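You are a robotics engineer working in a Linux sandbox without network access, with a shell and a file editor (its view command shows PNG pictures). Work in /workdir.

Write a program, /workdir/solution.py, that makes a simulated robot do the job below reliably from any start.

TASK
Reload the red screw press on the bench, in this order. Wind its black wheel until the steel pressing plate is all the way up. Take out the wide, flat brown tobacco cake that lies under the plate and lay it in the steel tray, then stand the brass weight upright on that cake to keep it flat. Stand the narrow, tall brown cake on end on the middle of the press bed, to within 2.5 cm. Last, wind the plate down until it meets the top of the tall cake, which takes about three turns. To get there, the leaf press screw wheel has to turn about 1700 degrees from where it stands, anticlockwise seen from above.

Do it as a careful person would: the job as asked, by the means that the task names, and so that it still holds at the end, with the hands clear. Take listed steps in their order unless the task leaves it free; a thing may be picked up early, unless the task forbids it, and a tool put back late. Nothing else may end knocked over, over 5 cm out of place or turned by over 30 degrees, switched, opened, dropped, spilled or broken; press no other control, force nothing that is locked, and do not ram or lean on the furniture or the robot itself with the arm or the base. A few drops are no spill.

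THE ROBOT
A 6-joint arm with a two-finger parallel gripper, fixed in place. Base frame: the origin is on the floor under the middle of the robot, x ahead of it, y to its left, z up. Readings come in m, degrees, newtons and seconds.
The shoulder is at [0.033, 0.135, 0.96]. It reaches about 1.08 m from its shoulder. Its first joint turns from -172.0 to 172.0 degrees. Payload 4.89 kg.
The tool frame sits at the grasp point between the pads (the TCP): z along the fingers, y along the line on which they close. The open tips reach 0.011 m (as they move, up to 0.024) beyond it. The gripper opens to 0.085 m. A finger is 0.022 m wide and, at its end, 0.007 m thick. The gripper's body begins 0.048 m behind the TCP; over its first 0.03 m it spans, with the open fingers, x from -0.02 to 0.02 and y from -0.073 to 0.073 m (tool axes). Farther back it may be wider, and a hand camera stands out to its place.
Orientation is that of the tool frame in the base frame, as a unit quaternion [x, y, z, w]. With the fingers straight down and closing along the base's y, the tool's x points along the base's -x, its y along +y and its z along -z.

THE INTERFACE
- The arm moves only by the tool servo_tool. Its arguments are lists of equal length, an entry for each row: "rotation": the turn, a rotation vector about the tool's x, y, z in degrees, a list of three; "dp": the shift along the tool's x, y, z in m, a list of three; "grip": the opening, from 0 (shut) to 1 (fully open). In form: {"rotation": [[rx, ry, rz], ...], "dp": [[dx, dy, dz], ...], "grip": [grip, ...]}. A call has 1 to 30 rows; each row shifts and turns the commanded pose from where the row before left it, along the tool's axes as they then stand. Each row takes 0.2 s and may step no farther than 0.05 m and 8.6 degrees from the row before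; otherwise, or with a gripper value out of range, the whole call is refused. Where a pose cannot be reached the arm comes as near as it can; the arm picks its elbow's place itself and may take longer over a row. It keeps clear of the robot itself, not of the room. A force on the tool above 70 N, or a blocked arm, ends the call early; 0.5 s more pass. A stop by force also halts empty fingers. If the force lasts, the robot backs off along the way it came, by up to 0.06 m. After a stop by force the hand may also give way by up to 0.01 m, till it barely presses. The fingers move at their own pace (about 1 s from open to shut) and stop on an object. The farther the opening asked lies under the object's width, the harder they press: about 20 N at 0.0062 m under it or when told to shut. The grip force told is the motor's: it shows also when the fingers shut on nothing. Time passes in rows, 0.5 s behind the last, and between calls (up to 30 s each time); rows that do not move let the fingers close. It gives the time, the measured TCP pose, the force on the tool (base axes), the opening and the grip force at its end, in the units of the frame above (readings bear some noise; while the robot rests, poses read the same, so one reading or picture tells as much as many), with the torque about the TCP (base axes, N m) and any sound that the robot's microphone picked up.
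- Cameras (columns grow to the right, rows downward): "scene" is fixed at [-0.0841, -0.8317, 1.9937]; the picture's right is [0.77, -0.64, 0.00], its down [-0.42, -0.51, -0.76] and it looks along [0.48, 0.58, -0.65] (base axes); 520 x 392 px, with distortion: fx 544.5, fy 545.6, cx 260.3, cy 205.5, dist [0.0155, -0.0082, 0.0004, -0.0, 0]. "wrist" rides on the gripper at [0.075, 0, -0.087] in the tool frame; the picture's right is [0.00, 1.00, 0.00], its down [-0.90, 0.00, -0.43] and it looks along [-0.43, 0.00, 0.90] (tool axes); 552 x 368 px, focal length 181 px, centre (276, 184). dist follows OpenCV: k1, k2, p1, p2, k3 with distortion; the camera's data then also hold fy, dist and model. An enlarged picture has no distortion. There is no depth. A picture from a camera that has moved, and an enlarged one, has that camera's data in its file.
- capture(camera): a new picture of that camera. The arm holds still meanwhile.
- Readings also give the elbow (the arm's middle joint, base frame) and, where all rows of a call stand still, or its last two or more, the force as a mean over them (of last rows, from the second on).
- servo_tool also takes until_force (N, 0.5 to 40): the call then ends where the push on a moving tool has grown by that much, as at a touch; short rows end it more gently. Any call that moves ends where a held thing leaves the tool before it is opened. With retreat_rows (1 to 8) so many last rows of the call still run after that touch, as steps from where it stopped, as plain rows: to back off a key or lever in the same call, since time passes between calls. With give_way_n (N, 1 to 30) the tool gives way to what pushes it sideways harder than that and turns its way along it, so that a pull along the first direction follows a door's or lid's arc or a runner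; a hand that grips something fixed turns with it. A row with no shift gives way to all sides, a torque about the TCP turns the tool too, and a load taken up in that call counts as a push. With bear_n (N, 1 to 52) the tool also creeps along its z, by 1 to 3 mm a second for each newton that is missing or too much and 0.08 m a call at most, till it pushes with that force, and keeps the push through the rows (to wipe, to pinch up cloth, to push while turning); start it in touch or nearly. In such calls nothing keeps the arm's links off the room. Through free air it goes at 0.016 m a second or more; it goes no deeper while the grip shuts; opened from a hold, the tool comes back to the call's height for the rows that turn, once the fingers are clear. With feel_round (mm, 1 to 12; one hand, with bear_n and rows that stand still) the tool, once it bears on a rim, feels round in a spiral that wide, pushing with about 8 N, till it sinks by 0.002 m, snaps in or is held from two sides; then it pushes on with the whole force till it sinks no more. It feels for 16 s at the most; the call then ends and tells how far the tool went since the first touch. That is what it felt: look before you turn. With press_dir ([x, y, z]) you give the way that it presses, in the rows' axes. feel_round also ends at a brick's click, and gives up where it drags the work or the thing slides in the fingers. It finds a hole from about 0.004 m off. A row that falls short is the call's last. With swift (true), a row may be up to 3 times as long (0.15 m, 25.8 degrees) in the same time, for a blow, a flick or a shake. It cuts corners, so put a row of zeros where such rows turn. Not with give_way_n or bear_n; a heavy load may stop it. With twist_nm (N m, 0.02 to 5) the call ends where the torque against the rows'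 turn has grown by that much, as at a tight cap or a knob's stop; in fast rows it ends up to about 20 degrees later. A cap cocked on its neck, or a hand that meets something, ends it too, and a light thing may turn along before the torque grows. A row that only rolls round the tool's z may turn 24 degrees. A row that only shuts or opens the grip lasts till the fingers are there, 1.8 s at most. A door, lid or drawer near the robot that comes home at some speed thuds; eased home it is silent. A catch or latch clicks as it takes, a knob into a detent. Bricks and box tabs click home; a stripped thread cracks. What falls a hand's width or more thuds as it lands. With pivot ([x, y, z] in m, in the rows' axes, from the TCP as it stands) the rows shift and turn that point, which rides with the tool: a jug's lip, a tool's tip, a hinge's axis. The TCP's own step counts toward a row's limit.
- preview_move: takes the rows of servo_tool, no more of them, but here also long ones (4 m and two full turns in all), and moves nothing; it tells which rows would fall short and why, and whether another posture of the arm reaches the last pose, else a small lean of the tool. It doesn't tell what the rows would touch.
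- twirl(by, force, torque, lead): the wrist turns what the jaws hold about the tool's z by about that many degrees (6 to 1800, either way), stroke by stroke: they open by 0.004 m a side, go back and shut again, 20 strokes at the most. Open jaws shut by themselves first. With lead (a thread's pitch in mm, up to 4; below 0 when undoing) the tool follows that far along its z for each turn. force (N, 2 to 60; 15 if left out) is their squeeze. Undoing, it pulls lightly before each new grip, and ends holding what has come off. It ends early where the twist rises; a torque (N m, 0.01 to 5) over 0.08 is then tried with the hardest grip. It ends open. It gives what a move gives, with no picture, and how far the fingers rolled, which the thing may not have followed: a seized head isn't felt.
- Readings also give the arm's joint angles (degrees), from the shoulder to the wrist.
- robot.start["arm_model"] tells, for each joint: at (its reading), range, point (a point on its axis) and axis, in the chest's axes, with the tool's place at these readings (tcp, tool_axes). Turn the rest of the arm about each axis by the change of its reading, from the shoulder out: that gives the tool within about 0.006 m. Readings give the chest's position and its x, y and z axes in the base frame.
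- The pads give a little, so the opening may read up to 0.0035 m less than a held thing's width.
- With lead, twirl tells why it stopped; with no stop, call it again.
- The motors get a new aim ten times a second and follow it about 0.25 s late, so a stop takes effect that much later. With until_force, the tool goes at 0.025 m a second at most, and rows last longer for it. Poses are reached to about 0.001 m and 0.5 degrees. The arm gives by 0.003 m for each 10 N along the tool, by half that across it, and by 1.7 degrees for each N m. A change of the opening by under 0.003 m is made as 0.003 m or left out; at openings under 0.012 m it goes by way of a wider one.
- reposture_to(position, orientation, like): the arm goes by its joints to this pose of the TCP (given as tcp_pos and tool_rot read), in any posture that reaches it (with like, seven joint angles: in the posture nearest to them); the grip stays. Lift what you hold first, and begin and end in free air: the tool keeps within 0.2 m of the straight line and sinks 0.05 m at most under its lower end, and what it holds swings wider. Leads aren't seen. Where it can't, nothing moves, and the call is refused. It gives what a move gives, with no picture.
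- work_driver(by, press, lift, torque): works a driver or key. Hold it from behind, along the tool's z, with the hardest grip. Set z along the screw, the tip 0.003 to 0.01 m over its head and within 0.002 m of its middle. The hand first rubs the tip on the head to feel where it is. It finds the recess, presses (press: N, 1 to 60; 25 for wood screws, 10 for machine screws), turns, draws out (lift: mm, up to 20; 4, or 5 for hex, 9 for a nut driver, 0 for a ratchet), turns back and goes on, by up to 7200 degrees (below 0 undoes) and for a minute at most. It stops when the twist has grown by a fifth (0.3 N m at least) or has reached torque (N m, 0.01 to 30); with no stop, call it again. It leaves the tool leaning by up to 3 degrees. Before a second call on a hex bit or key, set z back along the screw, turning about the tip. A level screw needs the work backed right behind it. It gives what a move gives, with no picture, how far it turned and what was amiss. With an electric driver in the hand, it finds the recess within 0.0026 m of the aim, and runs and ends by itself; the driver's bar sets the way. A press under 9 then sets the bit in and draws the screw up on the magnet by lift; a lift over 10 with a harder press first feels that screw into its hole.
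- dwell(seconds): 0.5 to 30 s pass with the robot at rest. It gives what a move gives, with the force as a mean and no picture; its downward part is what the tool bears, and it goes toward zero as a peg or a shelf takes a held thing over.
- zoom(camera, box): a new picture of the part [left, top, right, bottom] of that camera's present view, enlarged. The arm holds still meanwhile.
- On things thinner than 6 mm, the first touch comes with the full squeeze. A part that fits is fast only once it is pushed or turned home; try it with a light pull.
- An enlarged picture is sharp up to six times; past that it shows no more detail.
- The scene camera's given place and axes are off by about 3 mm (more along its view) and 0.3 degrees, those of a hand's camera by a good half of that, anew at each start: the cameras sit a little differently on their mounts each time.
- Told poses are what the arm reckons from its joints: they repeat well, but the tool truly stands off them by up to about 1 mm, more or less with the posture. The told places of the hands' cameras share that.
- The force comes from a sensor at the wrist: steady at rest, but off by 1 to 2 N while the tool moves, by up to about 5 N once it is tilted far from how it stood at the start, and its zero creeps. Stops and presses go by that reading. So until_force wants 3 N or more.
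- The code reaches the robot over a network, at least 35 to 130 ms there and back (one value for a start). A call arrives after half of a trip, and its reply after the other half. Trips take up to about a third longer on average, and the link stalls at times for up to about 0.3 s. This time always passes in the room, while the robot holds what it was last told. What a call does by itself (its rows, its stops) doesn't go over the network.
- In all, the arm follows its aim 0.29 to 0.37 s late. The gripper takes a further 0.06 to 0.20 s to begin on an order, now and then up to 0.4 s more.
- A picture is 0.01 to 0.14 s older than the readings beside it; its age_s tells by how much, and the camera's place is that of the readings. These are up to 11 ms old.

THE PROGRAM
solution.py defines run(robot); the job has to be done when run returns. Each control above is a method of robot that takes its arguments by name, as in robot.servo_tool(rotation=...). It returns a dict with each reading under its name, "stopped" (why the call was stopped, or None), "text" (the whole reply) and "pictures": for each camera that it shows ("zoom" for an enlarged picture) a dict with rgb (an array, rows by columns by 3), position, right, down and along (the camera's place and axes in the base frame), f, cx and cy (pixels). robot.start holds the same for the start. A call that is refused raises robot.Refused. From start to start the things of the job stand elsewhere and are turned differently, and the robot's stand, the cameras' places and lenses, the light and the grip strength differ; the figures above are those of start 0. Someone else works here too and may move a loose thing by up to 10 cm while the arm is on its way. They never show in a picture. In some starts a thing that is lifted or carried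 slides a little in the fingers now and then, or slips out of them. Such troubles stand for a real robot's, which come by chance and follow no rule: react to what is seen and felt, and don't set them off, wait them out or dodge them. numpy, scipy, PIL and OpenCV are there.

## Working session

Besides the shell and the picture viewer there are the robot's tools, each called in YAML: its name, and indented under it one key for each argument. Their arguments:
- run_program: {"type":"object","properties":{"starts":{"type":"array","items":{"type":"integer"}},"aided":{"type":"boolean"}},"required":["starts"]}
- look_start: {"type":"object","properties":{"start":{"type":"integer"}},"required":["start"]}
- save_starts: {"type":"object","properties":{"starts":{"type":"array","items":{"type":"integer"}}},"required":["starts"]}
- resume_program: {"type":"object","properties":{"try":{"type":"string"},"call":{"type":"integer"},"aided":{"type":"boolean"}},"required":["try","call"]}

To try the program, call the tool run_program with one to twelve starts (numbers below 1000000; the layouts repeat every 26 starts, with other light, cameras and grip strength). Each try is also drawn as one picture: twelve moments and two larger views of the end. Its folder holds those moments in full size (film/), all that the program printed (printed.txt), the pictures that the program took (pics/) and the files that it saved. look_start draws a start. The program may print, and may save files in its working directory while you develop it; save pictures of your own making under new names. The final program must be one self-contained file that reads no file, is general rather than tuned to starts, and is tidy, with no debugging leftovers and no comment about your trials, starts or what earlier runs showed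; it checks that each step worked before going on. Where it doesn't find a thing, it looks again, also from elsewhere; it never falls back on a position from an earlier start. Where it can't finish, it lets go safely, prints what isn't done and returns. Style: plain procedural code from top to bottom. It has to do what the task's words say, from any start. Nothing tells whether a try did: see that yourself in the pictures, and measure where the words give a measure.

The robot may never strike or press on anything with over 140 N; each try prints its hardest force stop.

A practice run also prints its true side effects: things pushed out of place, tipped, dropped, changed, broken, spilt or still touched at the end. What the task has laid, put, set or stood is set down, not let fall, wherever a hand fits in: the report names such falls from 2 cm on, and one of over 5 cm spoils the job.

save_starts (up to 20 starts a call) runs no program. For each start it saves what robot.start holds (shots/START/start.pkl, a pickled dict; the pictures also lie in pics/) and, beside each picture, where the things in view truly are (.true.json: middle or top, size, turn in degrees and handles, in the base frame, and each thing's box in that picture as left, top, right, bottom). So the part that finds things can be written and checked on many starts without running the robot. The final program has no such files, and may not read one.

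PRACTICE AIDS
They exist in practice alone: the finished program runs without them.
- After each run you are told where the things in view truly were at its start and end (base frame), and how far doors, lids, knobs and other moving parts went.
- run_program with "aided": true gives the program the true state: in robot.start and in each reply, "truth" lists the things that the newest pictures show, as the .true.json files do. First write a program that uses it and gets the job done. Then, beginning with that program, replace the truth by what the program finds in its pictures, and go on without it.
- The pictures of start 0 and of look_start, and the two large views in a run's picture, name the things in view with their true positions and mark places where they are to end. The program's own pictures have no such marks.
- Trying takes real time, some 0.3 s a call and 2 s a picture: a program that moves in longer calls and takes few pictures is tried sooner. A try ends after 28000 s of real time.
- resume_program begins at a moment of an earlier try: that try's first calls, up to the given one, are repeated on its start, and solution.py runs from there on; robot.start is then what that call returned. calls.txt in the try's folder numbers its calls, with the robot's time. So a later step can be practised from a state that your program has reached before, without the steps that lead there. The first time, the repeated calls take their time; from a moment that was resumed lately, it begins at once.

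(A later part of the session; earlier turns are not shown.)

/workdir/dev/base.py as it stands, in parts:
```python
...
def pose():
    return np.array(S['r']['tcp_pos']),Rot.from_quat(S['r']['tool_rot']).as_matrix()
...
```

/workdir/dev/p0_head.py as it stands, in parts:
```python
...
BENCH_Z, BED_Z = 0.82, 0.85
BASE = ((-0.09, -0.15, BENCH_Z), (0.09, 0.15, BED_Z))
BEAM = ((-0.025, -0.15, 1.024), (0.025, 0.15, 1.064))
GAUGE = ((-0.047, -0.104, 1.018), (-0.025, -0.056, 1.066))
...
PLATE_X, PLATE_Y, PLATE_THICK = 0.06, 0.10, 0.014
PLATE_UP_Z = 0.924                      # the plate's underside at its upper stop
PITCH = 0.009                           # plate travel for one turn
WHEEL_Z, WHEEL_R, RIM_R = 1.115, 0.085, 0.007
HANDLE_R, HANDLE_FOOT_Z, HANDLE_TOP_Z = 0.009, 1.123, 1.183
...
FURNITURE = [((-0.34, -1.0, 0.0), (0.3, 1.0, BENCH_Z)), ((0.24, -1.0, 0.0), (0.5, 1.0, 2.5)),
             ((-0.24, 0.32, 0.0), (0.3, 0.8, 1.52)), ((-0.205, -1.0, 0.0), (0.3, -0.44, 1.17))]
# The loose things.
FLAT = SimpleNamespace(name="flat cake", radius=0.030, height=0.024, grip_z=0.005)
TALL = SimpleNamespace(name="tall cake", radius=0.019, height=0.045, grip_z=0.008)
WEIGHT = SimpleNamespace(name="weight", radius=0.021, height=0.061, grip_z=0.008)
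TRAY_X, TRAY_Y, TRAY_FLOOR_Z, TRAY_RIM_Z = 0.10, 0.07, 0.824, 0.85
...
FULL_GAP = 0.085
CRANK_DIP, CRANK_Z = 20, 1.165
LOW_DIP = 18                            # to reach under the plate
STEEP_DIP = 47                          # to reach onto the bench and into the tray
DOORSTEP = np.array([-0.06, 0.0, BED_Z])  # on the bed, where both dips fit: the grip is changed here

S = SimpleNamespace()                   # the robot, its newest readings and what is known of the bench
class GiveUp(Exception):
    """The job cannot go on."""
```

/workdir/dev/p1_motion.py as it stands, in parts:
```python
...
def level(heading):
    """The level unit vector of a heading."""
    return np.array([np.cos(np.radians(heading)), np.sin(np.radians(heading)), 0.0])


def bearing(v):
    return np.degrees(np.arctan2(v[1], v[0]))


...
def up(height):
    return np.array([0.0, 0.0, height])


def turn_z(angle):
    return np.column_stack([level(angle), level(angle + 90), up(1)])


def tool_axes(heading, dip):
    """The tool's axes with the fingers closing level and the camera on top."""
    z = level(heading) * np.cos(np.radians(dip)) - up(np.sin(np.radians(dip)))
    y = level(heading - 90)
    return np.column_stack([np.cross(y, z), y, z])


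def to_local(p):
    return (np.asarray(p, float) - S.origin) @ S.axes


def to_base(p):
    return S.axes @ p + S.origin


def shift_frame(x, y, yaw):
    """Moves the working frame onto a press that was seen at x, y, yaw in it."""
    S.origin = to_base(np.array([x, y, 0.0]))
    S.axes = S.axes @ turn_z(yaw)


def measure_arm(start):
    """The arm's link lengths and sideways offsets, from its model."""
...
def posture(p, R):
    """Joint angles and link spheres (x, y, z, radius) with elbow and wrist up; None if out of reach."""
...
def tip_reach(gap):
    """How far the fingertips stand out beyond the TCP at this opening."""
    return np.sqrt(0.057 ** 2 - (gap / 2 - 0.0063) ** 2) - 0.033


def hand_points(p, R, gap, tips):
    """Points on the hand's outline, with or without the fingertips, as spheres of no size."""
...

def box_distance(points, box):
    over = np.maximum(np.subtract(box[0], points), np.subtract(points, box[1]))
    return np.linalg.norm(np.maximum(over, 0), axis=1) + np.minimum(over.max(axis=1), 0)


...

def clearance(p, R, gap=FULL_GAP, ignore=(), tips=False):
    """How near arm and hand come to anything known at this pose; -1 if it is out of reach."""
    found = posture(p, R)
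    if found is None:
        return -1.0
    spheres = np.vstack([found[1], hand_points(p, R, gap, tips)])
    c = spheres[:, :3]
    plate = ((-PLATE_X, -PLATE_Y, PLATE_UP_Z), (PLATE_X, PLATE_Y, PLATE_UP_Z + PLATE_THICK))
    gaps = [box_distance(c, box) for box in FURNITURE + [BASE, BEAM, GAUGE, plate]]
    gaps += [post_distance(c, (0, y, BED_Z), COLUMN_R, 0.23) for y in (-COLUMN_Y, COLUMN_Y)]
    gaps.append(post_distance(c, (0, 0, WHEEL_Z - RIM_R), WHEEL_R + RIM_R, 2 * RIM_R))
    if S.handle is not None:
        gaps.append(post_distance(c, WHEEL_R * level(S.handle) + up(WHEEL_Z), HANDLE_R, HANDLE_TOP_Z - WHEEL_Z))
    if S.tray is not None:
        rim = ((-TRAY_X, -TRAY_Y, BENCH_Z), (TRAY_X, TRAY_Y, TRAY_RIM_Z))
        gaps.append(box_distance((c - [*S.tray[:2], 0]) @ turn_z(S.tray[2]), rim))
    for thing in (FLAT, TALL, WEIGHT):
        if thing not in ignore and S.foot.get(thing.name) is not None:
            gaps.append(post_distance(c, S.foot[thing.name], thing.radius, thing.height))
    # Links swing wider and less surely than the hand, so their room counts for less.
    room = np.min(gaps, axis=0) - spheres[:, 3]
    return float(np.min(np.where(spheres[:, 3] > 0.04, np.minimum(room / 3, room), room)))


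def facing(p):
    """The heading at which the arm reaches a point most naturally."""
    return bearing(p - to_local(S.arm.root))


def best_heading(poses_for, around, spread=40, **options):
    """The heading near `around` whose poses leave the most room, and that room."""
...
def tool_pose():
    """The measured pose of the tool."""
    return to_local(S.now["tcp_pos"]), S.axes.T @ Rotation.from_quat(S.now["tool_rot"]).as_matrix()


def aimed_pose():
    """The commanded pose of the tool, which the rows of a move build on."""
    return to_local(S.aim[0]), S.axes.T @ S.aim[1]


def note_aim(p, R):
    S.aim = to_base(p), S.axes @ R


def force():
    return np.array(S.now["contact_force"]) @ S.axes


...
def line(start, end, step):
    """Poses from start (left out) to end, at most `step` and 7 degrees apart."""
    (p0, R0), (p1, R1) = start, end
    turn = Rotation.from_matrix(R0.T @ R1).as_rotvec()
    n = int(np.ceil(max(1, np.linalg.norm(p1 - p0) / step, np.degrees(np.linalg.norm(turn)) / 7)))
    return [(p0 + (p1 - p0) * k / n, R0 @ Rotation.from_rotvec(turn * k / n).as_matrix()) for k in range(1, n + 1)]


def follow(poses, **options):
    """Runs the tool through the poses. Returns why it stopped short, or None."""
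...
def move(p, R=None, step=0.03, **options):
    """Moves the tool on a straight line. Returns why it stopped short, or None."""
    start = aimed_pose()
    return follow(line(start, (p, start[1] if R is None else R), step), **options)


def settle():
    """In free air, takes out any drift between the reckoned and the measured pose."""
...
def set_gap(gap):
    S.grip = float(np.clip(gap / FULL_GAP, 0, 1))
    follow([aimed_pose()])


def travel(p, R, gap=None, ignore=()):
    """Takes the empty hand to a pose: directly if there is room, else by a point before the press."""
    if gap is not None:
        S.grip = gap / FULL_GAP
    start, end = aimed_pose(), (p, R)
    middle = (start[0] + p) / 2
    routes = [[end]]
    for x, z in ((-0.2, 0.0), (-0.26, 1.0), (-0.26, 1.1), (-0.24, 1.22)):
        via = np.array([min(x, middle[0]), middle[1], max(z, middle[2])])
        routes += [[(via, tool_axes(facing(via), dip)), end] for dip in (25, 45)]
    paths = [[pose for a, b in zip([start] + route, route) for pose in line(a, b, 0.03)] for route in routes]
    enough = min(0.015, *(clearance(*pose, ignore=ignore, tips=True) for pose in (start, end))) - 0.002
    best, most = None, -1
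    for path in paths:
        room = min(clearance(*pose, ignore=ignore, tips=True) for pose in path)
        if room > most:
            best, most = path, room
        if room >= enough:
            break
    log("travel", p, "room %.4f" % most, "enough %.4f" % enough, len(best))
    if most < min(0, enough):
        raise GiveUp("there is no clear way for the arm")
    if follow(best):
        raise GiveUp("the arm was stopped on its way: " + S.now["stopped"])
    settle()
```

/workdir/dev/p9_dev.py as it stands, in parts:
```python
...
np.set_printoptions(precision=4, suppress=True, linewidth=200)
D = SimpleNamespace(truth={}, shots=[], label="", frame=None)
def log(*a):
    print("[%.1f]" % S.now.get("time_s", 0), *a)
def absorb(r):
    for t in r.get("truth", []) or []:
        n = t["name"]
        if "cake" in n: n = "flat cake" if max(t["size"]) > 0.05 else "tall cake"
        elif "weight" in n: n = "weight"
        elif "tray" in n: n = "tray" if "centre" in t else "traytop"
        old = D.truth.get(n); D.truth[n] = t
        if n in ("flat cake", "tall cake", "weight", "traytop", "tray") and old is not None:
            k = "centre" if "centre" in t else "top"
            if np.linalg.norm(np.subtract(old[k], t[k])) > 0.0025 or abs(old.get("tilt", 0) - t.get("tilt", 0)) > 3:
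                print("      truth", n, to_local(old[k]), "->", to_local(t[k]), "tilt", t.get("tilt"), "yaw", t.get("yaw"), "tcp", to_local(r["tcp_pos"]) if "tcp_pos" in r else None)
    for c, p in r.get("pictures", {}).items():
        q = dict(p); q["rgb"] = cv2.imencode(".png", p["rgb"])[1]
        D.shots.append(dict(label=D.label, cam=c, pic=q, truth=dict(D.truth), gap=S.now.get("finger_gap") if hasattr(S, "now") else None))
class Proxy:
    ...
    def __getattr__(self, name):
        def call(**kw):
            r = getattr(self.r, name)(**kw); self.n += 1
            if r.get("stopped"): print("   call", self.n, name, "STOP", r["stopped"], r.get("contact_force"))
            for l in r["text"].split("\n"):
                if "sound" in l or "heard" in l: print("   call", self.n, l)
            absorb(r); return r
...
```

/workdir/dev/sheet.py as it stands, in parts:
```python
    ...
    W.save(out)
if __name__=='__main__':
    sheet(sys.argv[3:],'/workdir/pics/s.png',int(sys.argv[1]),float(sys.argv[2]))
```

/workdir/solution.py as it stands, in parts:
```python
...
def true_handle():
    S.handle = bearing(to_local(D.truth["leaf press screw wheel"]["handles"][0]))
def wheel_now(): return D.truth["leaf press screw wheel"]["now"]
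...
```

View /workdir/pics/s.png

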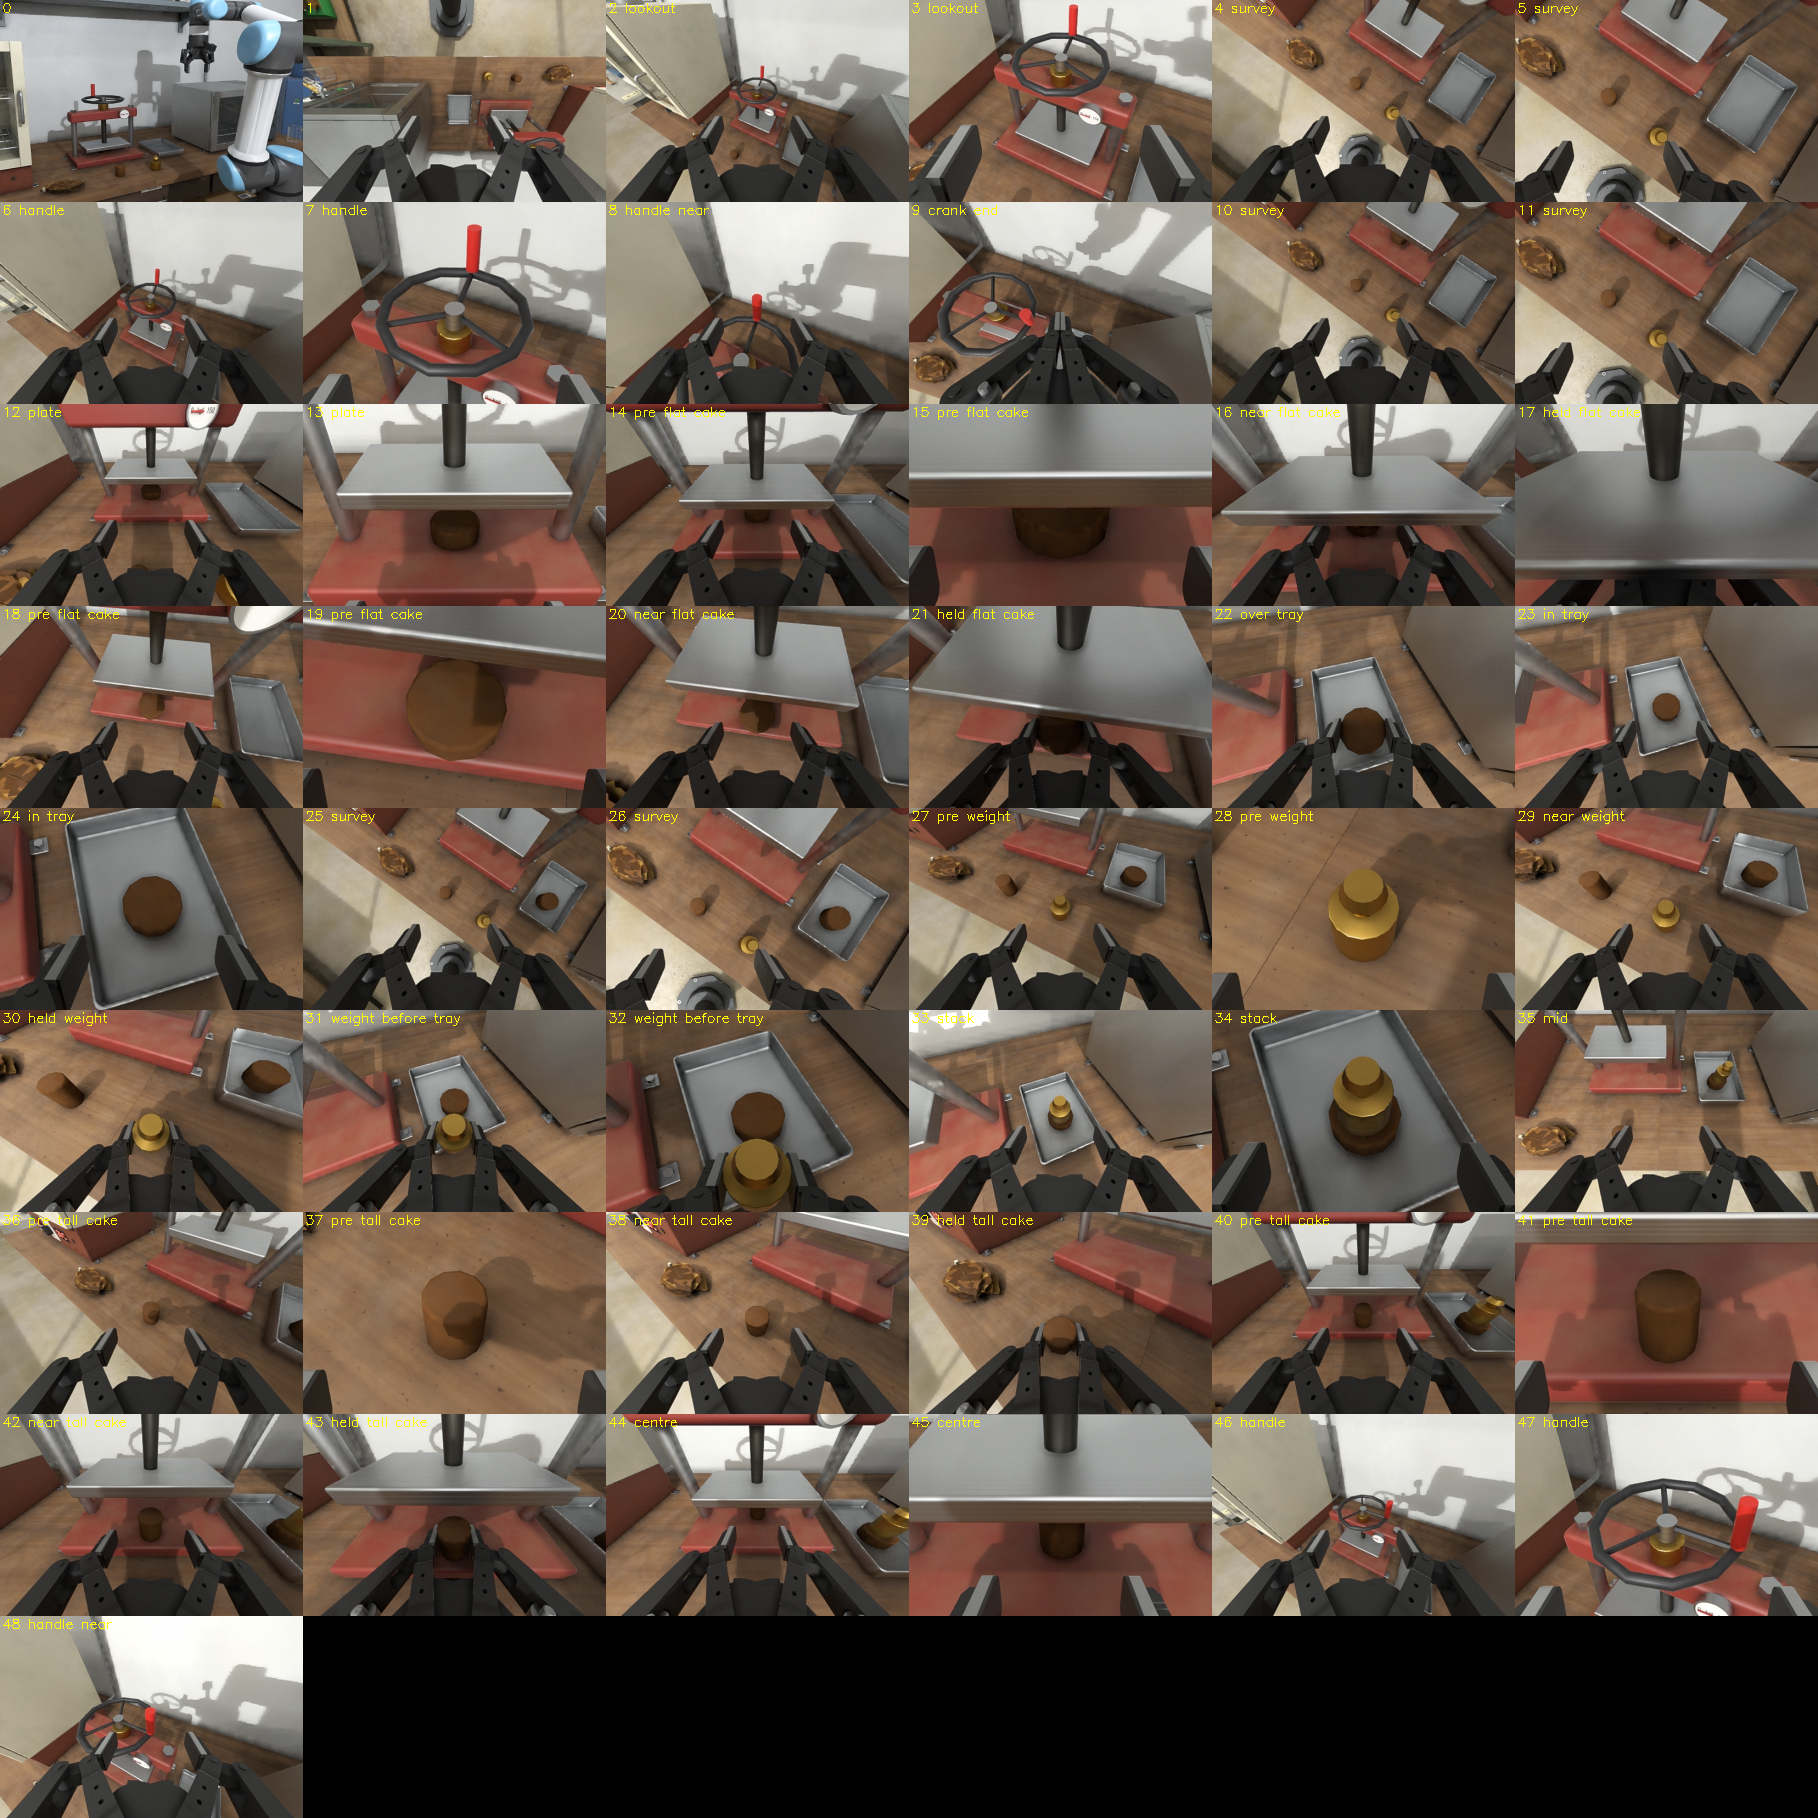

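```bash
cd /workdir; python3 - <<'E'
s=open('dev/p0_head.py').read()
s=s.replace('PLATE_UP_Z = 0.924  ','PLATE_UP_Z = 0.9225 ')
s=s.replace('height=0.024, grip_z=0.005)','height=0.024, grip_z=0.005, dip=43)').replace('height=0.045, grip_z=0.008)','height=0.045, grip_z=0.007, dip=33)').replace('height=0.061, grip_z=0.008)','height=0.061, grip_z=0.008, dip=38)')
s=s.replace('STEEP_DIP = 47                          # to reach onto the bench and into the tray\n','')
open('dev/p0_head.py','w').write(s)
s=open('dev/p1_motion.py').read()
s=s[:s.index('def travel(')]
s=s.replace('def clearance(p, R, gap=FULL_GAP, ignore=(), tips=False):\n    """How near arm and hand come to anything known at this pose; -1 if it is out of reach."""',
'def clearance(p, R, gap=FULL_GAP, ignore=(), tips=False, load=None):\n    """How near arm, hand and load come to anything known at this pose; -1 if it is out of reach."""')
s=s.replace('''    spheres = np.vstack([found[1], hand_points(p, R, gap, tips)])
''','''    spheres = np.vstack([found[1], hand_points(p, R, gap, tips)])
    if load is not None:
        outline = p + R @ S.held_foot + post_points(load.radius, 0, load.height, 12)
        spheres = np.vstack([spheres, np.c_[outline, np.zeros(len(outline))]])
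''')
s=s.replace('def box_distance(','''def post_points(radius, low, high, n=24):
    """Points round both ends of an upright cylinder."""
    ring = radius * np.array([level(360 * k / n) for k in range(n)])
    return np.vstack([ring + up(low), ring + up(high)])


def box_distance(''')
s=s.replace('''    plate = ((-PLATE_X, -PLATE_Y, PLATE_UP_Z), (PLATE_X, PLATE_Y, PLATE_UP_Z + PLATE_THICK))
    gaps = [box_distance(c, box) for box in FURNITURE + [BASE, BEAM, GAUGE, plate]]''','''    gaps = [box_distance(c, box) for box in FURNITURE + [BASE, BEAM, GAUGE, plate_box(S.plate_z)]]''')
s=s.replace('def box_distance(','''def plate_box(underside):
    return (-PLATE_X, -PLATE_Y, underside), (PLATE_X, PLATE_Y, underside + PLATE_THICK)


def box_distance(''',1)
s=s.replace('np.minimum(room / 3, room)','np.minimum(room / 2, room)')
s+='''def through(poses, step):
    """The path from the commanded pose through the given ones."""
    return [pose for a, b in zip([aimed_pose()] + poses, poses) for pose in line(a, b, step)]


def roomiest(routes, enough, **options):
    """The first route whose path leaves enough room, else the one that leaves the most; and that room."""
    best = None, -2.0
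    for route in routes:
        room = min(clearance(*pose, **options) for pose in through(route, 0.012))
        if room >= enough:
            return route, room
        if room > best[1]:
            best = route, room
    return best


def travel(p, R):
    """Takes the open, empty hand to a pose: directly if there is room, else over or round things."""
    S.grip = 1.0
    start, end = aimed_pose(), (p, R)
    routes = [[end]]
    for x, z in ((0, 0.96), (-0.2, 0.0), (-0.2, 1.0), (-0.26, 1.0), (-0.26, 1.1), (-0.22, 1.25)):
        def clear_of_press(q):
            return np.array([min(q[0], x), q[1], max(q[2], z)])
        via = clear_of_press((start[0] + p) / 2)
        routes += [[(via, tool_axes(facing(via), dip)), end] for dip in (25, 45)]
        routes.append([(clear_of_press(start[0]), start[1]), (clear_of_press(p), R), end])
    enough = min(0.02, *(clearance(*pose, tips=True) for pose in (start, end))) - 0.002
    route, room = roomiest(routes, enough, tips=True)
    log("travel", p, "room %.4f" % room, "enough %.4f" % enough, len(route))
    if room < min(0, enough):
        raise GiveUp("there is no clear way for the arm")
    if follow(through(route, 0.04)):
        raise GiveUp("the arm was stopped on its way: " + S.now["stopped"])
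    settle()


'''
open('dev/p1_motion.py','w').write(s)
s=open('dev/p9_dev.py').read()
s=s.replace('''            if np.linalg.norm(np.subtract(old[k], t[k])) > 0.0025 or abs(old.get("tilt", 0) - t.get("tilt", 0)) > 3:
''','''            if getattr(S, "held", None) is not None and S.held.name == n and "tcp_pos" in r:
                Rt = Rotation.from_quat(r["tool_rot"]).as_matrix(); rel = (np.array(t[k]) - r["tcp_pos"]) @ Rt
                if D.rel is None or np.linalg.norm(rel - D.rel[0]) > 0.002 or abs(t["tilt"] - D.rel[1]) > 2:
                    print("      inhand", n, rel * 1000, "tilt", t["tilt"], "at", to_local(t[k]), "gap", r["finger_gap"], "t", r["time_s"]); D.rel = rel, t["tilt"]
            elif np.linalg.norm(np.subtract(old[k], t[k])) > 0.0025 or abs(old.get("tilt", 0) - t.get("tilt", 0)) > 3:
''').replace('frame=None)','rel=None)')
s=s.replace('''            r = getattr(self.r, name)(**kw); self.n += 1
            if r.get("stopped"): print(''','''            if self.n > 450 or S.now.get("time_s", 0) > 700: raise SystemExit("watchdog")
            if getattr(S, "held", None) is None: D.rel = None
            r = getattr(self.r, name)(**kw); self.n += 1
            if r.get("stopped") and "changed by as much" not in r["stopped"]: print(''')
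s=s.replace('truth=dict(D.truth), gap','truth=dict(D.truth), frame=(S.origin.copy(), S.axes.copy()), gap')
open('dev/p9_dev.py','w').write(s)
E
cat > dev/p3_task.py <<'E'
# ---------------------------------------------------------------- handling the loose things

def grasp_pose(thing, foot, heading, dip):
    """The pose in which the pads hold an upright thing low on its sides."""
    drop = tip_reach(2 * thing.radius) * np.sin(np.radians(dip)) + 0.011 * np.cos(np.radians(dip))
    return foot + up(drop + thing.grip_z) - 0.006 * level(heading), tool_axes(heading, dip)


def backed(pose, distance):
    """The pose drawn back along the fingers and a little up."""
    return pose[0] - distance * pose[1][:, 2] + up(0.2 * distance), pose[1]


def holding(thing):
    return abs(S.now["finger_gap"] - (2 * thing.radius - 0.001)) < 0.006


def pick(thing, foot, dip, heading_for):
    """Grips a thing that was last seen at `foot`. Returns the heading of the grip, or None."""
    for _ in range(3):
        heading = heading_for(foot)
        travel(*backed(grasp_pose(thing, foot, heading, dip), 0.09))
        expected, foot = foot, look_at(thing, foot)
        if foot is None:
            return None
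        if np.linalg.norm(foot - expected) < 0.012:
            break
    else:
        return None
    grasp = grasp_pose(thing, foot, heading, dip)
    log("pick", thing.name, foot, heading)
    stopped = move(*backed(grasp, 0.035), step=0.02)
    shoot("near " + thing.name)
    stopped = stopped or move(*grasp, step=0.005, until_force=6)
    if not stopped:
        set_gap(0)
        log("gap", S.now["finger_gap"], S.now["grip_force"], force())
        if holding(thing):
            S.held, S.held_foot, S.foot[thing.name] = thing, (foot - grasp[0]) @ grasp[1], None
            return heading
    set_gap(FULL_GAP)
    move(*backed(grasp, 0.09))
    return None


def carry(thing, route):
    """Moves the held thing along a route. Tells whether it is still in the hand."""
    stopped = follow(through(route, 0.015))
    log("carry", S.now["finger_gap"], force(), stopped)
    return not stopped and holding(thing)


def carry_over(thing, goal, heading, dip):
    """Carries the held thing to a place over `goal`, as low as the things on the way allow."""
    p, R = aimed_pose()
    end = grasp_pose(thing, goal, heading, dip)
    below = end[0][2] - goal[2]
    routes = []
    for height in (0.868, 0.884, 0.9):
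        first, last = np.r_[p[:2], height + below], np.r_[end[0][:2], height + below]
        routes.append([(first, R), (last, end[1])])
        for x in (-0.12, -0.16):
            routes.append([(first, R), (np.r_[min(x, first[0]), first[1:]], R),
                           (np.r_[min(x, last[0]), last[1:]], end[1]), (last, end[1])])
    options = dict(gap=2 * thing.radius, load=thing)
    scored = []
    for route in routes:
        path = [pose for a, b in zip(route, route[1:]) for pose in line(a, b, 0.012)]
        scored.append(min(0.008, min(clearance(*pose, **options) for pose in path)))
        if scored[-1] >= 0.008:
            break
    log("carry_over", np.round(scored, 4))
    if max(scored) < 0.001:
        raise GiveUp(f"there is no clear way for the {thing.name}")
    return carry(thing, routes[int(np.argmax(scored))])


def set_down(thing, goal, heading, dip):
    """Lowers the held thing onto `goal` until it touches."""
    p, R = grasp_pose(thing, goal, heading, dip)
    touched = aimed_pose()[0][2] > p[2] + 0.012 and move(p + up(0.01), R, step=0.003, until_force=4)
    touched = touched or move(p - up(0.006), R, step=0.0012, until_force=3)
    log("lower", aimed_pose()[0] - p, force(), "gap", S.now["finger_gap"])
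    return bool(touched)


def let_go(thing):
    """Opens the fingers and draws the hand clear."""
    set_gap(2 * thing.radius + 0.016)
    S.held = None
    p, R = aimed_pose()
    heading, dip = bearing(R[:, 2]), -np.degrees(np.arcsin(R[2, 2]))
    steeper = tool_axes(heading, dip + 20)
    routes = [[backed((p, R), 0.1)], [backed((p, steeper), 0.04), backed((p, steeper), 0.09)]]
    route, room = roomiest(routes, min(0.01, clearance(p, R, gap=S.grip * FULL_GAP) - 0.001), gap=S.grip * FULL_GAP)
    log("let go", len(route), room)
    follow(through(route, 0.015))
    S.grip = 1.0
    settle()


def shuttle(thing, foot, goal):
    """Moves a cake along the bed, under the plate, with the hand nearly level."""
    def poses(start, heading):
        there, here = grasp_pose(thing, goal, heading, LOW_DIP), grasp_pose(thing, start, heading, LOW_DIP)
        return [here, there] + [backed(here, d) for d in (0.02, 0.04, 0.06, 0.09)]

    def heading_for(start):
        heading, room = best_heading(lambda h: poses(start, h), 0, 28, ignore=[thing])
        log("shuttle heading", heading, room)
        if room < 0.002:
            raise GiveUp("the way under the plate is blocked")
        return heading

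    heading = pick(thing, foot, LOW_DIP, heading_for)
    if heading is None:
        return
    p, R = aimed_pose()
    if carry(thing, [(p + up(0.004), R), grasp_pose(thing, goal + up(0.004), heading, LOW_DIP)]):
        set_down(thing, goal, heading, LOW_DIP)
    note_place(thing)
    let_go(thing)


def note_place(thing):
    p, R = aimed_pose()
    S.foot[thing.name] = p + R @ S.held_foot


def transfer(thing, foot, goal, look_again):
    """Takes a thing from open ground to `goal`, which `look_again` finds anew from close by."""
    def heading_for(start, gap=FULL_GAP):
        heading, room = best_heading(lambda h: [grasp_pose(thing, start, h, thing.dip)], facing(start),
                                     ignore=[thing], gap=gap)
        log("heading", heading, room)
        if room < 0.001:
            raise GiveUp(f"there is no room for the hand at the {thing.name}")
        return heading

    if pick(thing, foot, thing.dip, heading_for) is None:
        return
    heading = heading_for(goal, 2 * thing.radius + 0.016)
    kept = carry_over(thing, goal - 0.075 * level(heading) * (look_again is not None), heading, thing.dip)
    if kept and look_again is not None:
        goal = look_again()
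        heading = heading_for(goal, 2 * thing.radius + 0.016)
        kept = carry_over(thing, goal, heading, thing.dip)
    shoot("held " + thing.name)
    if kept:
        set_down(thing, goal, heading, thing.dip)
    note_place(thing)
    let_go(thing)


def tray_spot():
    """The place for the flat cake: on the tray's middle line, toward its nearer end."""
    return np.r_[S.tray[:2], TRAY_FLOOR_Z] - 0.02 * level(S.tray[2])


def in_tray(foot):
    x, y, _ = np.abs((foot - np.r_[S.tray[:2], 0]) @ turn_z(S.tray[2]))
    return x < TRAY_X - 0.035 and y < 0.025 and abs(foot[2] - TRAY_FLOOR_Z) < 0.006


def under_plate(foot):
    return abs(foot[2] - BED_Z) < 0.006 and foot[0] > DOORSTEP[0] + 0.012


def unload_flat_cake():
    def tray_spot_anew():
        look_at_tray()
        return tray_spot()

    for _ in range(7):
        foot = find(FLAT)
        if in_tray(foot):
            return
        if under_plate(foot):
            shuttle(FLAT, foot, DOORSTEP)
        else:
            transfer(FLAT, foot, tray_spot(), tray_spot_anew)
    raise GiveUp("the flat cake could not be brought into the tray")


def place_weight():
    def cake_top_anew():
        look_at(FLAT, S.foot[FLAT.name])
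        return S.foot[FLAT.name] + up(FLAT.height)

    for _ in range(6):
        top = S.foot[FLAT.name] + up(FLAT.height)
        foot = find(WEIGHT)
        if np.linalg.norm(foot - top) < 0.01:
            return
        transfer(WEIGHT, foot, top, cake_top_anew)
    raise GiveUp("the weight could not be stood on the flat cake")


def load_tall_cake():
    for _ in range(7):
        foot = find(TALL)
        if np.linalg.norm(foot - up(BED_Z)) < 0.012:
            return
        if abs(foot[2] - BED_Z) < 0.006:
            shuttle(TALL, foot, up(BED_Z))
        else:
            transfer(TALL, foot, DOORSTEP, None)
    raise GiveUp("the tall cake could not be stood on the bed")


# ---------------------------------------------------------------- winding

def crank_pose(angle):
    return WHEEL_R * level(angle) + up(CRANK_Z), tool_axes(facing(up(1)), CRANK_DIP)


def on_handle():
    return abs(S.now["finger_gap"] - 2 * HANDLE_R) < 0.004


def wind(way, free_turn, most_turn):
    """Cranks the wheel (way 1: anticlockwise) until it resists. Returns the angle turned and whether it did."""
    heading = facing(up(1))
    travel(up(1.25) - 0.2 * level(heading), tool_axes(heading, CRANK_DIP))
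    first = angle = look_at_handle()
    p, R = crank_pose(angle)
    S.handle = None
    move(p - 0.06 * R[:, 2])
    settle()
    unloaded = force()
    move(p, step=0.012)
    set_gap(0)
    log("crank gap", S.now["finger_gap"], force() - unloaded)

    def turn(by, step, **options):
        nonlocal angle
        stopped = follow([crank_pose(a) for a in np.linspace(angle, angle + way * by, int(np.ceil(by / step)) + 1)[1:]], **options)
        angle += way * by if not stopped else way * ((way * (bearing(aimed_pose()[0]) - angle) + 10) % 360 - 10)
        F = force() - unloaded
        log("turn %.1f wheel %s Ft %.1f Fr %.1f" % (way * (angle - first), wheel_now(), -way * F @ level(angle + 90), F @ level(angle)), bool(stopped), S.now["finger_gap"])
        return stopped

    def resistance():
        return -way * (force() - unloaded) @ level(angle + 90)

    blocked = False
    for _ in range(60):
        turned = way * (angle - first)
        if blocked or turned >= most_turn or not on_handle():
            break
        if turned < free_turn - 1:
            turn(min(300, free_turn - turned), 12)
        elif turn(45, 3, until_force=18):
            for _ in range(3):
                turn(1.5, 1.5)
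                blocked = resistance() > 14
                if blocked:
                    break
    set_gap(0.05)
    move(*backed(aimed_pose(), 0.07))
    settle()
    S.handle = angle
    log("released", wheel_now())
    return way * (angle - first), blocked


E
cat > dev/a_task.py <<'E'
# ---------------------------------------------------------------- aided stand-ins
def shoot(label, around=None, size=0.1):
    D.label = label
    if around is None:
        return S.robot.capture(camera="wrist")
    p, R = tool_pose()
    d = (around - p - R @ S.mount[0]) @ (R @ S.mount[1])
    c = np.array([276, 184]) + 181 * d[:2] / d[2]
    r = float(np.clip(181 * size / d[2], 46, 276)); half = np.array([r, r * 2 / 3]); c = np.clip(c, half, [552, 368] - half)
    S.robot.zoom(camera="wrist", box=[int(v) for v in (*(c - half), *(c + half))])
def true_foot(thing):
    t = D.truth[thing.name]; p = to_local(t["centre"]); p[2] = t["foot_top_z"][0]
    if t["tilt"] > 20 and t["tilt"] < 160:
        shoot("lying"); survey(); raise GiveUp("lying " + thing.name)
    S.foot[thing.name] = p; return p
def true_tray():
    t = D.truth["traytop"]; S.tray = np.r_[to_local(t["top"])[:2], (t["yaw"] - bearing(S.axes[:, 0]) + 90) % 180 - 90]
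def wheel_now(): return D.truth["leaf press screw wheel"]["now"]
def look_at_handle():
    shoot("handle", up(1.13), 0.17)
    return bearing(to_local(D.truth["leaf press screw wheel"]["handles"][0]))
def look_at(thing, foot):
    shoot("at " + thing.name, foot + up(thing.height / 2), 0.12); return true_foot(thing)
def look_at_tray():
    shoot("tray", np.r_[S.tray[:2], 0.84], 0.2); true_tray()
def find(thing):
    if np.linalg.norm(S.foot[thing.name] - aimed_pose()[0]) > 0.16: survey()
    else: shoot("find " + thing.name, S.foot[thing.name], 0.15)
    return true_foot(thing)
def survey():
    p = np.array([-0.33, -0.06, 1.0])
    h, room = best_heading(lambda h: [(p, tool_axes(h, 55))], 0)
    log("survey", h, room)
    travel(p, tool_axes(h, 55)); shoot("survey")
    true_tray()
    for t in (TALL, WEIGHT):
        if D.truth[t.name]["tilt"] < 20: true_foot(t)

def run(robot):
    S.robot, S.now, S.grip, S.handle, S.tray, S.foot, S.held, S.plate_z = robot, robot.start, 1.0, None, None, {}, None, 0.88
    S.arm = measure_arm(robot.start)
    p, R = tool_pose(); w = robot.start["pictures"]["wrist"]
    S.mount = (w["position"] - p) @ R, R.T @ np.column_stack([w["right"], w["down"], w["along"]])
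    note_aim(p, R)
    P = D.truth["leaf press screw wheel"]["pivot"]; shift_frame(P[0], P[1], D.truth["weight"]["yaw"] - 90)
    h = facing(up(1)); root = to_local(S.arm.root)
    p, R = root + 0.46 * level(h) + up(0.33), tool_axes(h, 20)
    S.now = robot.reposture_to(position=to_base(p).tolist(), orientation=Rotation.from_matrix(S.axes @ R).as_quat().tolist(), like=posture(p, R)[0].tolist())
    note_aim(p, R); settle()
    shoot("lookout", up(1.0), 0.33)
    try:
        log(wind(1, 1640, 2000)); S.plate_z = PLATE_UP_Z
        survey()
        travel(np.array([-0.21, 0, 0.94]), tool_axes(0, LOW_DIP)); shoot("plate", up(0.89), 0.19); true_foot(FLAT)
        S.foot[FLAT.name] = true_foot(FLAT)
        shuttle(FLAT, S.foot[FLAT.name], DOORSTEP)
        unload_flat_cake(); place_weight(); load_tall_cake()
        log(wind(-1, 1060, 1200))
        travel(np.array([-0.23, 0, 0.91]), tool_axes(0, LOW_DIP)); shoot("end", up(0.88), 0.19)
    except GiveUp as e:
        print("GIVEUP", e)
E
cat dev/p0_head.py dev/p1_motion.py dev/p3_task.py dev/a_task.py dev/p9_dev.py > solution.py
cat > dev/fake.py <<'E'
"""A crude stand-in robot for catching slips in the code before a real try."""
import pickle,sys,numpy as np,json
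from scipy.spatial.transform import Rotation as Rot
sys.path.insert(0,'/workdir/dev');import lib
class Refused(Exception):pass
class Fake:
    Refused=Refused
    def __init__(s,n):
        s.start=pickle.load(open(f'/workdir/shots/{n}/start.pkl','rb'));o,yaw=lib.truth(n);s.Q=lib.Rz(yaw);s.o=np.array([*o,0]);s.yaw=yaw
        s.p=np.array(s.start['tcp_pos']);s.R=Rot.from_quat(s.start['tool_rot']).as_matrix();s.t=0;s.gap=.085;s.wheel=1700.;s.held=None;s.F=np.zeros(3)
        W=s.W;s.th={'f':[W(0,0,.862),.06,.024],'t':[W(-.22,.02,.8425),.038,.045],'w':[W(-.23,-.13,.8505),.042,.061]};s.tray=W(-.03,-.27,.824)
        s.start['truth']=s.truth()
    def W(s,*a): return s.Q@np.array(a)+s.o
    def H(s): a=np.radians(10+1700-s.wheel);return s.W(.085*np.cos(a),.085*np.sin(a),1.165)
    def truth(s):
        T=[dict(name='leaf press screw wheel',pivot=s.W(0,0,1.096).tolist(),handles=[s.H().tolist()],now=round(s.wheel,1)),dict(name='parts tray',top=s.tray.tolist(),yaw=s.yaw)]
        for k,(c,d,h) in s.th.items(): T.append(dict(name='weight' if k=='w' else 'cake',centre=c.tolist(),size=[d,d,h],yaw=s.yaw+90,tilt=0,foot_top_z=[c[2]-h/2,c[2]+h/2]))
        return T
    def rep(s,stop=None,pics={}):
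        return dict(time_s=round(s.t,1),tcp_pos=s.p.tolist(),tool_rot=Rot.from_matrix(s.R).as_quat().tolist(),contact_force=s.F.tolist(),finger_gap=s.gap,grip_force=0,stopped=stop,text='',pictures=pics,truth=s.truth())
    def reposture_to(s,position,orientation,like): s.p=np.array(position);s.R=Rot.from_quat(orientation).as_matrix();s.t+=4;return s.rep()
    def capture(s,camera): return s.rep(pics={camera:s.start['pictures'][camera]})
    def zoom(s,camera,box): return s.rep(pics={'zoom':s.start['pictures'][camera]})
    def support(s,k):
        l=(s.th[k][0]-s.o)@s.Q
        if k=='w' and np.linalg.norm((s.th[k][0]-s.th['f'][0])[:2])<.03: return s.th['f'][0][2]+.012
        if abs(l[0])<.09 and abs(l[1])<.15: return .85
        if np.all(np.abs((s.th[k][0]-s.tray)@s.Q)[:2]<[.1,.07]): return .824
        return .82
    def servo_tool(s,dp,rotation,grip,until_force=None):
        assert 1<=len(dp)<=30 and len(dp)==len(rotation)==len(grip)
        s.t+=.7;s.F=np.zeros(3)
        for d,r,g in zip(dp,rotation,grip):
            assert np.linalg.norm(d)<=.05 and np.linalg.norm(r)<=8.6 and 0<=g<=1
            p0,R0=s.p,s.R;s.p=s.p+s.R@d;s.R=s.R@Rot.from_rotvec(r,degrees=True).as_matrix();s.t+=max(.2,np.linalg.norm(d)/.025 if until_force else 0)
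            if g>0: s.held=None;s.gap=g*.085
            elif s.held is None:
                s.gap=0;s.t+=1
                if np.linalg.norm(s.H()-s.p)<.01: s.held='h';s.gap=.0175
                for k,(c,D,h) in s.th.items():
                    if np.linalg.norm(c-s.p)<.025: s.held=k;s.gap=D-.001;s.rel=(c-s.p)@s.R
            if s.held=='h':
                l=(s.p-s.o)@s.Q;da=(np.degrees(np.arctan2(l[1],l[0]))-(1710-s.wheel)+180)%360-180;w=s.wheel-da
                s.wheel=np.clip(w,0,1700 if np.linalg.norm((s.th['t'][0]-s.o)[:2])>.05 else 1098)
                if abs(w-s.wheel)>1e-6:
                    s.F=(s.H()-s.p)*3000
                    if until_force: s.p=s.H();s.F*=0;return s.rep("changed by as much; on the row's line")
            elif s.held:
                t=s.th[s.held];t[0]=s.p+s.R@s.rel;pen=s.support(s.held)-(t[0][2]-t[2]/2)
                if pen>1e-5 and until_force: s.p[2]+=pen;t[0][2]+=pen;return s.rep("changed by as much; on the row's line")
        return s.rep()
if __name__=='__main__':
    import runpy,os;os.chdir('/tmp')
    for n in sys.argv[1:]:
        runpy.run_path('/workdir/solution.py')['run'](Fake(int(n)))
E
python3 dev/fake.py 20 | grep -v " turn " | cut -c1-150; for i in 0 1 2 4 5 8 9 11 15 17; do python3 dev/fake.py $i | grep -E "GIVEUP|shuttle heading|released" | cut -c1-60| tr '\n' ' '; echo; done
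```

```text
[4.0] travel [-0.1794 -0.0883  1.25  ] room 0.1323 enough 0.0180 1
[11.2] crank gap 0.0175 [0. 0. 0.]
[53.3] released 0.0
[53.3] (np.float64(1704.5), np.True_)
[53.3] survey 0 0.12324101803282483
[53.3] travel [-0.33 -0.06  1.  ] room 0.0474 enough 0.0180 1
[55.8] travel [-0.21  0.    0.94] room 0.0611 enough 0.0180 1
[57.7] shuttle heading -4 0.004291963840433885
[57.7] travel [-0.0914  0.0064  0.9171] room 0.0137 enough 0.0117 1
[59.2] pick flat cake [0.   0.   0.85] -4
[64.7] gap 0.059 0 [0. 0. 0.]
      inhand flat cake [-6.9748  0.      8.575 ] tilt 0 at [-0.06  -0.     0.866] gap 0.059 t 66.6
[66.6] carry 0.059 [0. 0. 0.] None
[68.1] lower [-0.     -0.     -0.0001] [0. 0. 0.] gap 0.059
[69.0] let go 2 0.012578966882830774
[71.3] heading 8.405394743836354 0.013833395506225456
[71.3] travel [-0.1311 -0.0105  0.9553] room 0.0429 enough 0.0180 1
[72.4] pick flat cake [-0.06 -0.    0.85] 8.405394743836354
[78.3] gap 0.059 0 [0. 0. 0.]
[78.3] heading -14.481615501007457 0.00572611929691158
[78.3] carry_over [0.008]
      inhand flat cake [-6.1231  0.     13.9138] tilt 0 at [-0.1226 -0.2512  0.88  ] gap 0.059 t 83.0
[83.0] carry 0.059 [0. 0. 0.] None
[83.0] heading -14.481615501007457 0.00572611929691158
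[83.0] carry_over [0.008]
[85.1] carry 0.059 [0. 0. 0.] None
[90.7] lower [-0.      0.      0.0001] [0. 0. 0.] gap 0.059
[91.6] let go 1 0.011293438812270455
[93.9] survey 0 0.12324101803282483
[93.9] travel [-0.33 -0.06  1.  ] room 0.0270 enough 0.0180 1
[96.2] heading 24.4331618432269 0.03296654268802568
[96.2] travel [-0.3    -0.1618  0.9237] room 0.0602 enough 0.0180 1
[97.9] pick weight [-0.23 -0.13  0.82] 24.4331618432269
[103.6] gap 0.041 0 [0. 0. 0.]
[103.6] heading -18.481615501007443 0.019813993374008652
[103.6] carry_over [0.008]
      inhand weight [ 3.9022 -0.      4.5654] tilt 0 at [-0.1211 -0.2462  0.8985] gap 0.041 t 107.3
[107.3] carry 0.041 [0. 0. 0.] None
[107.3] heading -18.481615501007443 0.019813993374008652
[107.3] carry_over [0.008]
[109.4] carry 0.041 [0. 0. 0.] None
[113.4] lower [-0.      0.      0.0001] [0. 0. 0.] gap 0.041
[114.3] let go 1 0.0055149489563580964
[116.6] survey 0 0.12324101803282483
[116.6] travel [-0.33 -0.06  1.  ] room 0.0417 enough 0.0180 1
[118.7] heading 37.867049534926906 0.028082095759621062
[118.7] travel [-0.2843 -0.03    0.9155] room 0.0689 enough 0.0180 1
[120.8] pick tall cake [-0.22  0.02  0.82] 37.867049534926906
[126.5] gap 0.037 0 [0. 0. 0.]
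[126.5] heading 12.405394743836354 0.015609093694539451
[126.5] carry_over [ 0.008   0.008   0.008  -0.0065 -0.0065 -0.0065  0.008 ]
      inhand tall cake [-1.6803 -0.      8.2454] tilt 0 at [-0.06    0.      0.9225] gap 0.037 t 130.6
[130.6] carry 0.037 [0. 0. 0.] None
[136.6] lower [ 0.     -0.     -0.0003] [0. 0. 0.] gap 0.037
[137.5] let go 1 0.018412014771726593
[139.8] shuttle heading 0 0.011275132834989376
[139.8] travel [-0.1516  0.      0.9202] room 0.0663 enough 0.0180 1
[141.1] pick tall cake [-0.06  0.    0.85] 0
[146.6] gap 0.037 0 [0. 0. 0.]
      inhand tall cake [-0.1475 -0.      6.3567] tilt 0 at [-0.      0.      0.8765] gap 0.037 t 148.5
[148.5] carry 0.037 [0. 0. 0.] None
[150.0] lower [-0.     -0.      0.0003] [0. 0. 0.] gap 0.037
[150.9] let go 1 0.002510135401107771
[153.2] travel [-0.1794 -0.0883  1.25  ] room 0.0300 enough 0.0180 1
[161.2] crank gap 0.0175 [0. 0. 0.]
[190.0] released 1098.0
[190.0] (np.float64(1102.5001015623427), np.True_)
[190.0] travel [-0.23  0.    0.91] room 0.0426 enough 0.0180 1
[53.5] released 0.0 [57.9] shuttle heading -4 0.004291963840433885 [135.8] shuttle heading 0 0.011275132834989376 [186.0] released 1098.0 
[53.5] released 0.0 [57.9] shuttle heading -4 0.004291963840433885 [136.4] shuttle heading 0 0.011275132834989376 [186.6] released 1098.0 
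[53.3] released 0.0 [57.7] shuttle heading -4 0.004291963840433885 [139.2] shuttle heading 0 0.011275132834989376 [189.6] released 1098.0 
[53.3] released 0.0 [57.7] shuttle heading -4 0.004291963840433885 [135.8] shuttle heading 0 0.011275132834989376 [185.8] released 1098.0 
[53.3] released 0.0 [57.7] shuttle heading -4 0.004291963840433885 [137.0] shuttle heading 0 0.011275132834989376 [187.0] released 1098.0 
[53.5] released 0.0 [57.9] shuttle heading -4 0.004291963840433885 [139.0] shuttle heading 0 0.011275132834989376 [189.0] released 1098.0 
[53.1] released 0.0 [57.5] shuttle heading -4 0.004291963840433885 [136.8] shuttle heading 0 0.011275132834989376 [187.2] released 1098.0 
[53.3] released 0.0 [57.7] shuttle heading -4 0.004291963840433885 [135.8] shuttle heading 0 0.011275132834989376 [185.8] released 1098.0 
[53.3] released 0.0 [57.7] shuttle heading -4 0.004291963840433885 [135.8] shuttle heading 0 0.011275132834989376 [185.8] released 1098.0 
[53.3] released 0.0 [57.7] shuttle heading -4 0.004291963840433885 [136.2] shuttle heading 0 0.011275132834989376 [186.2] released 1098.0 
```

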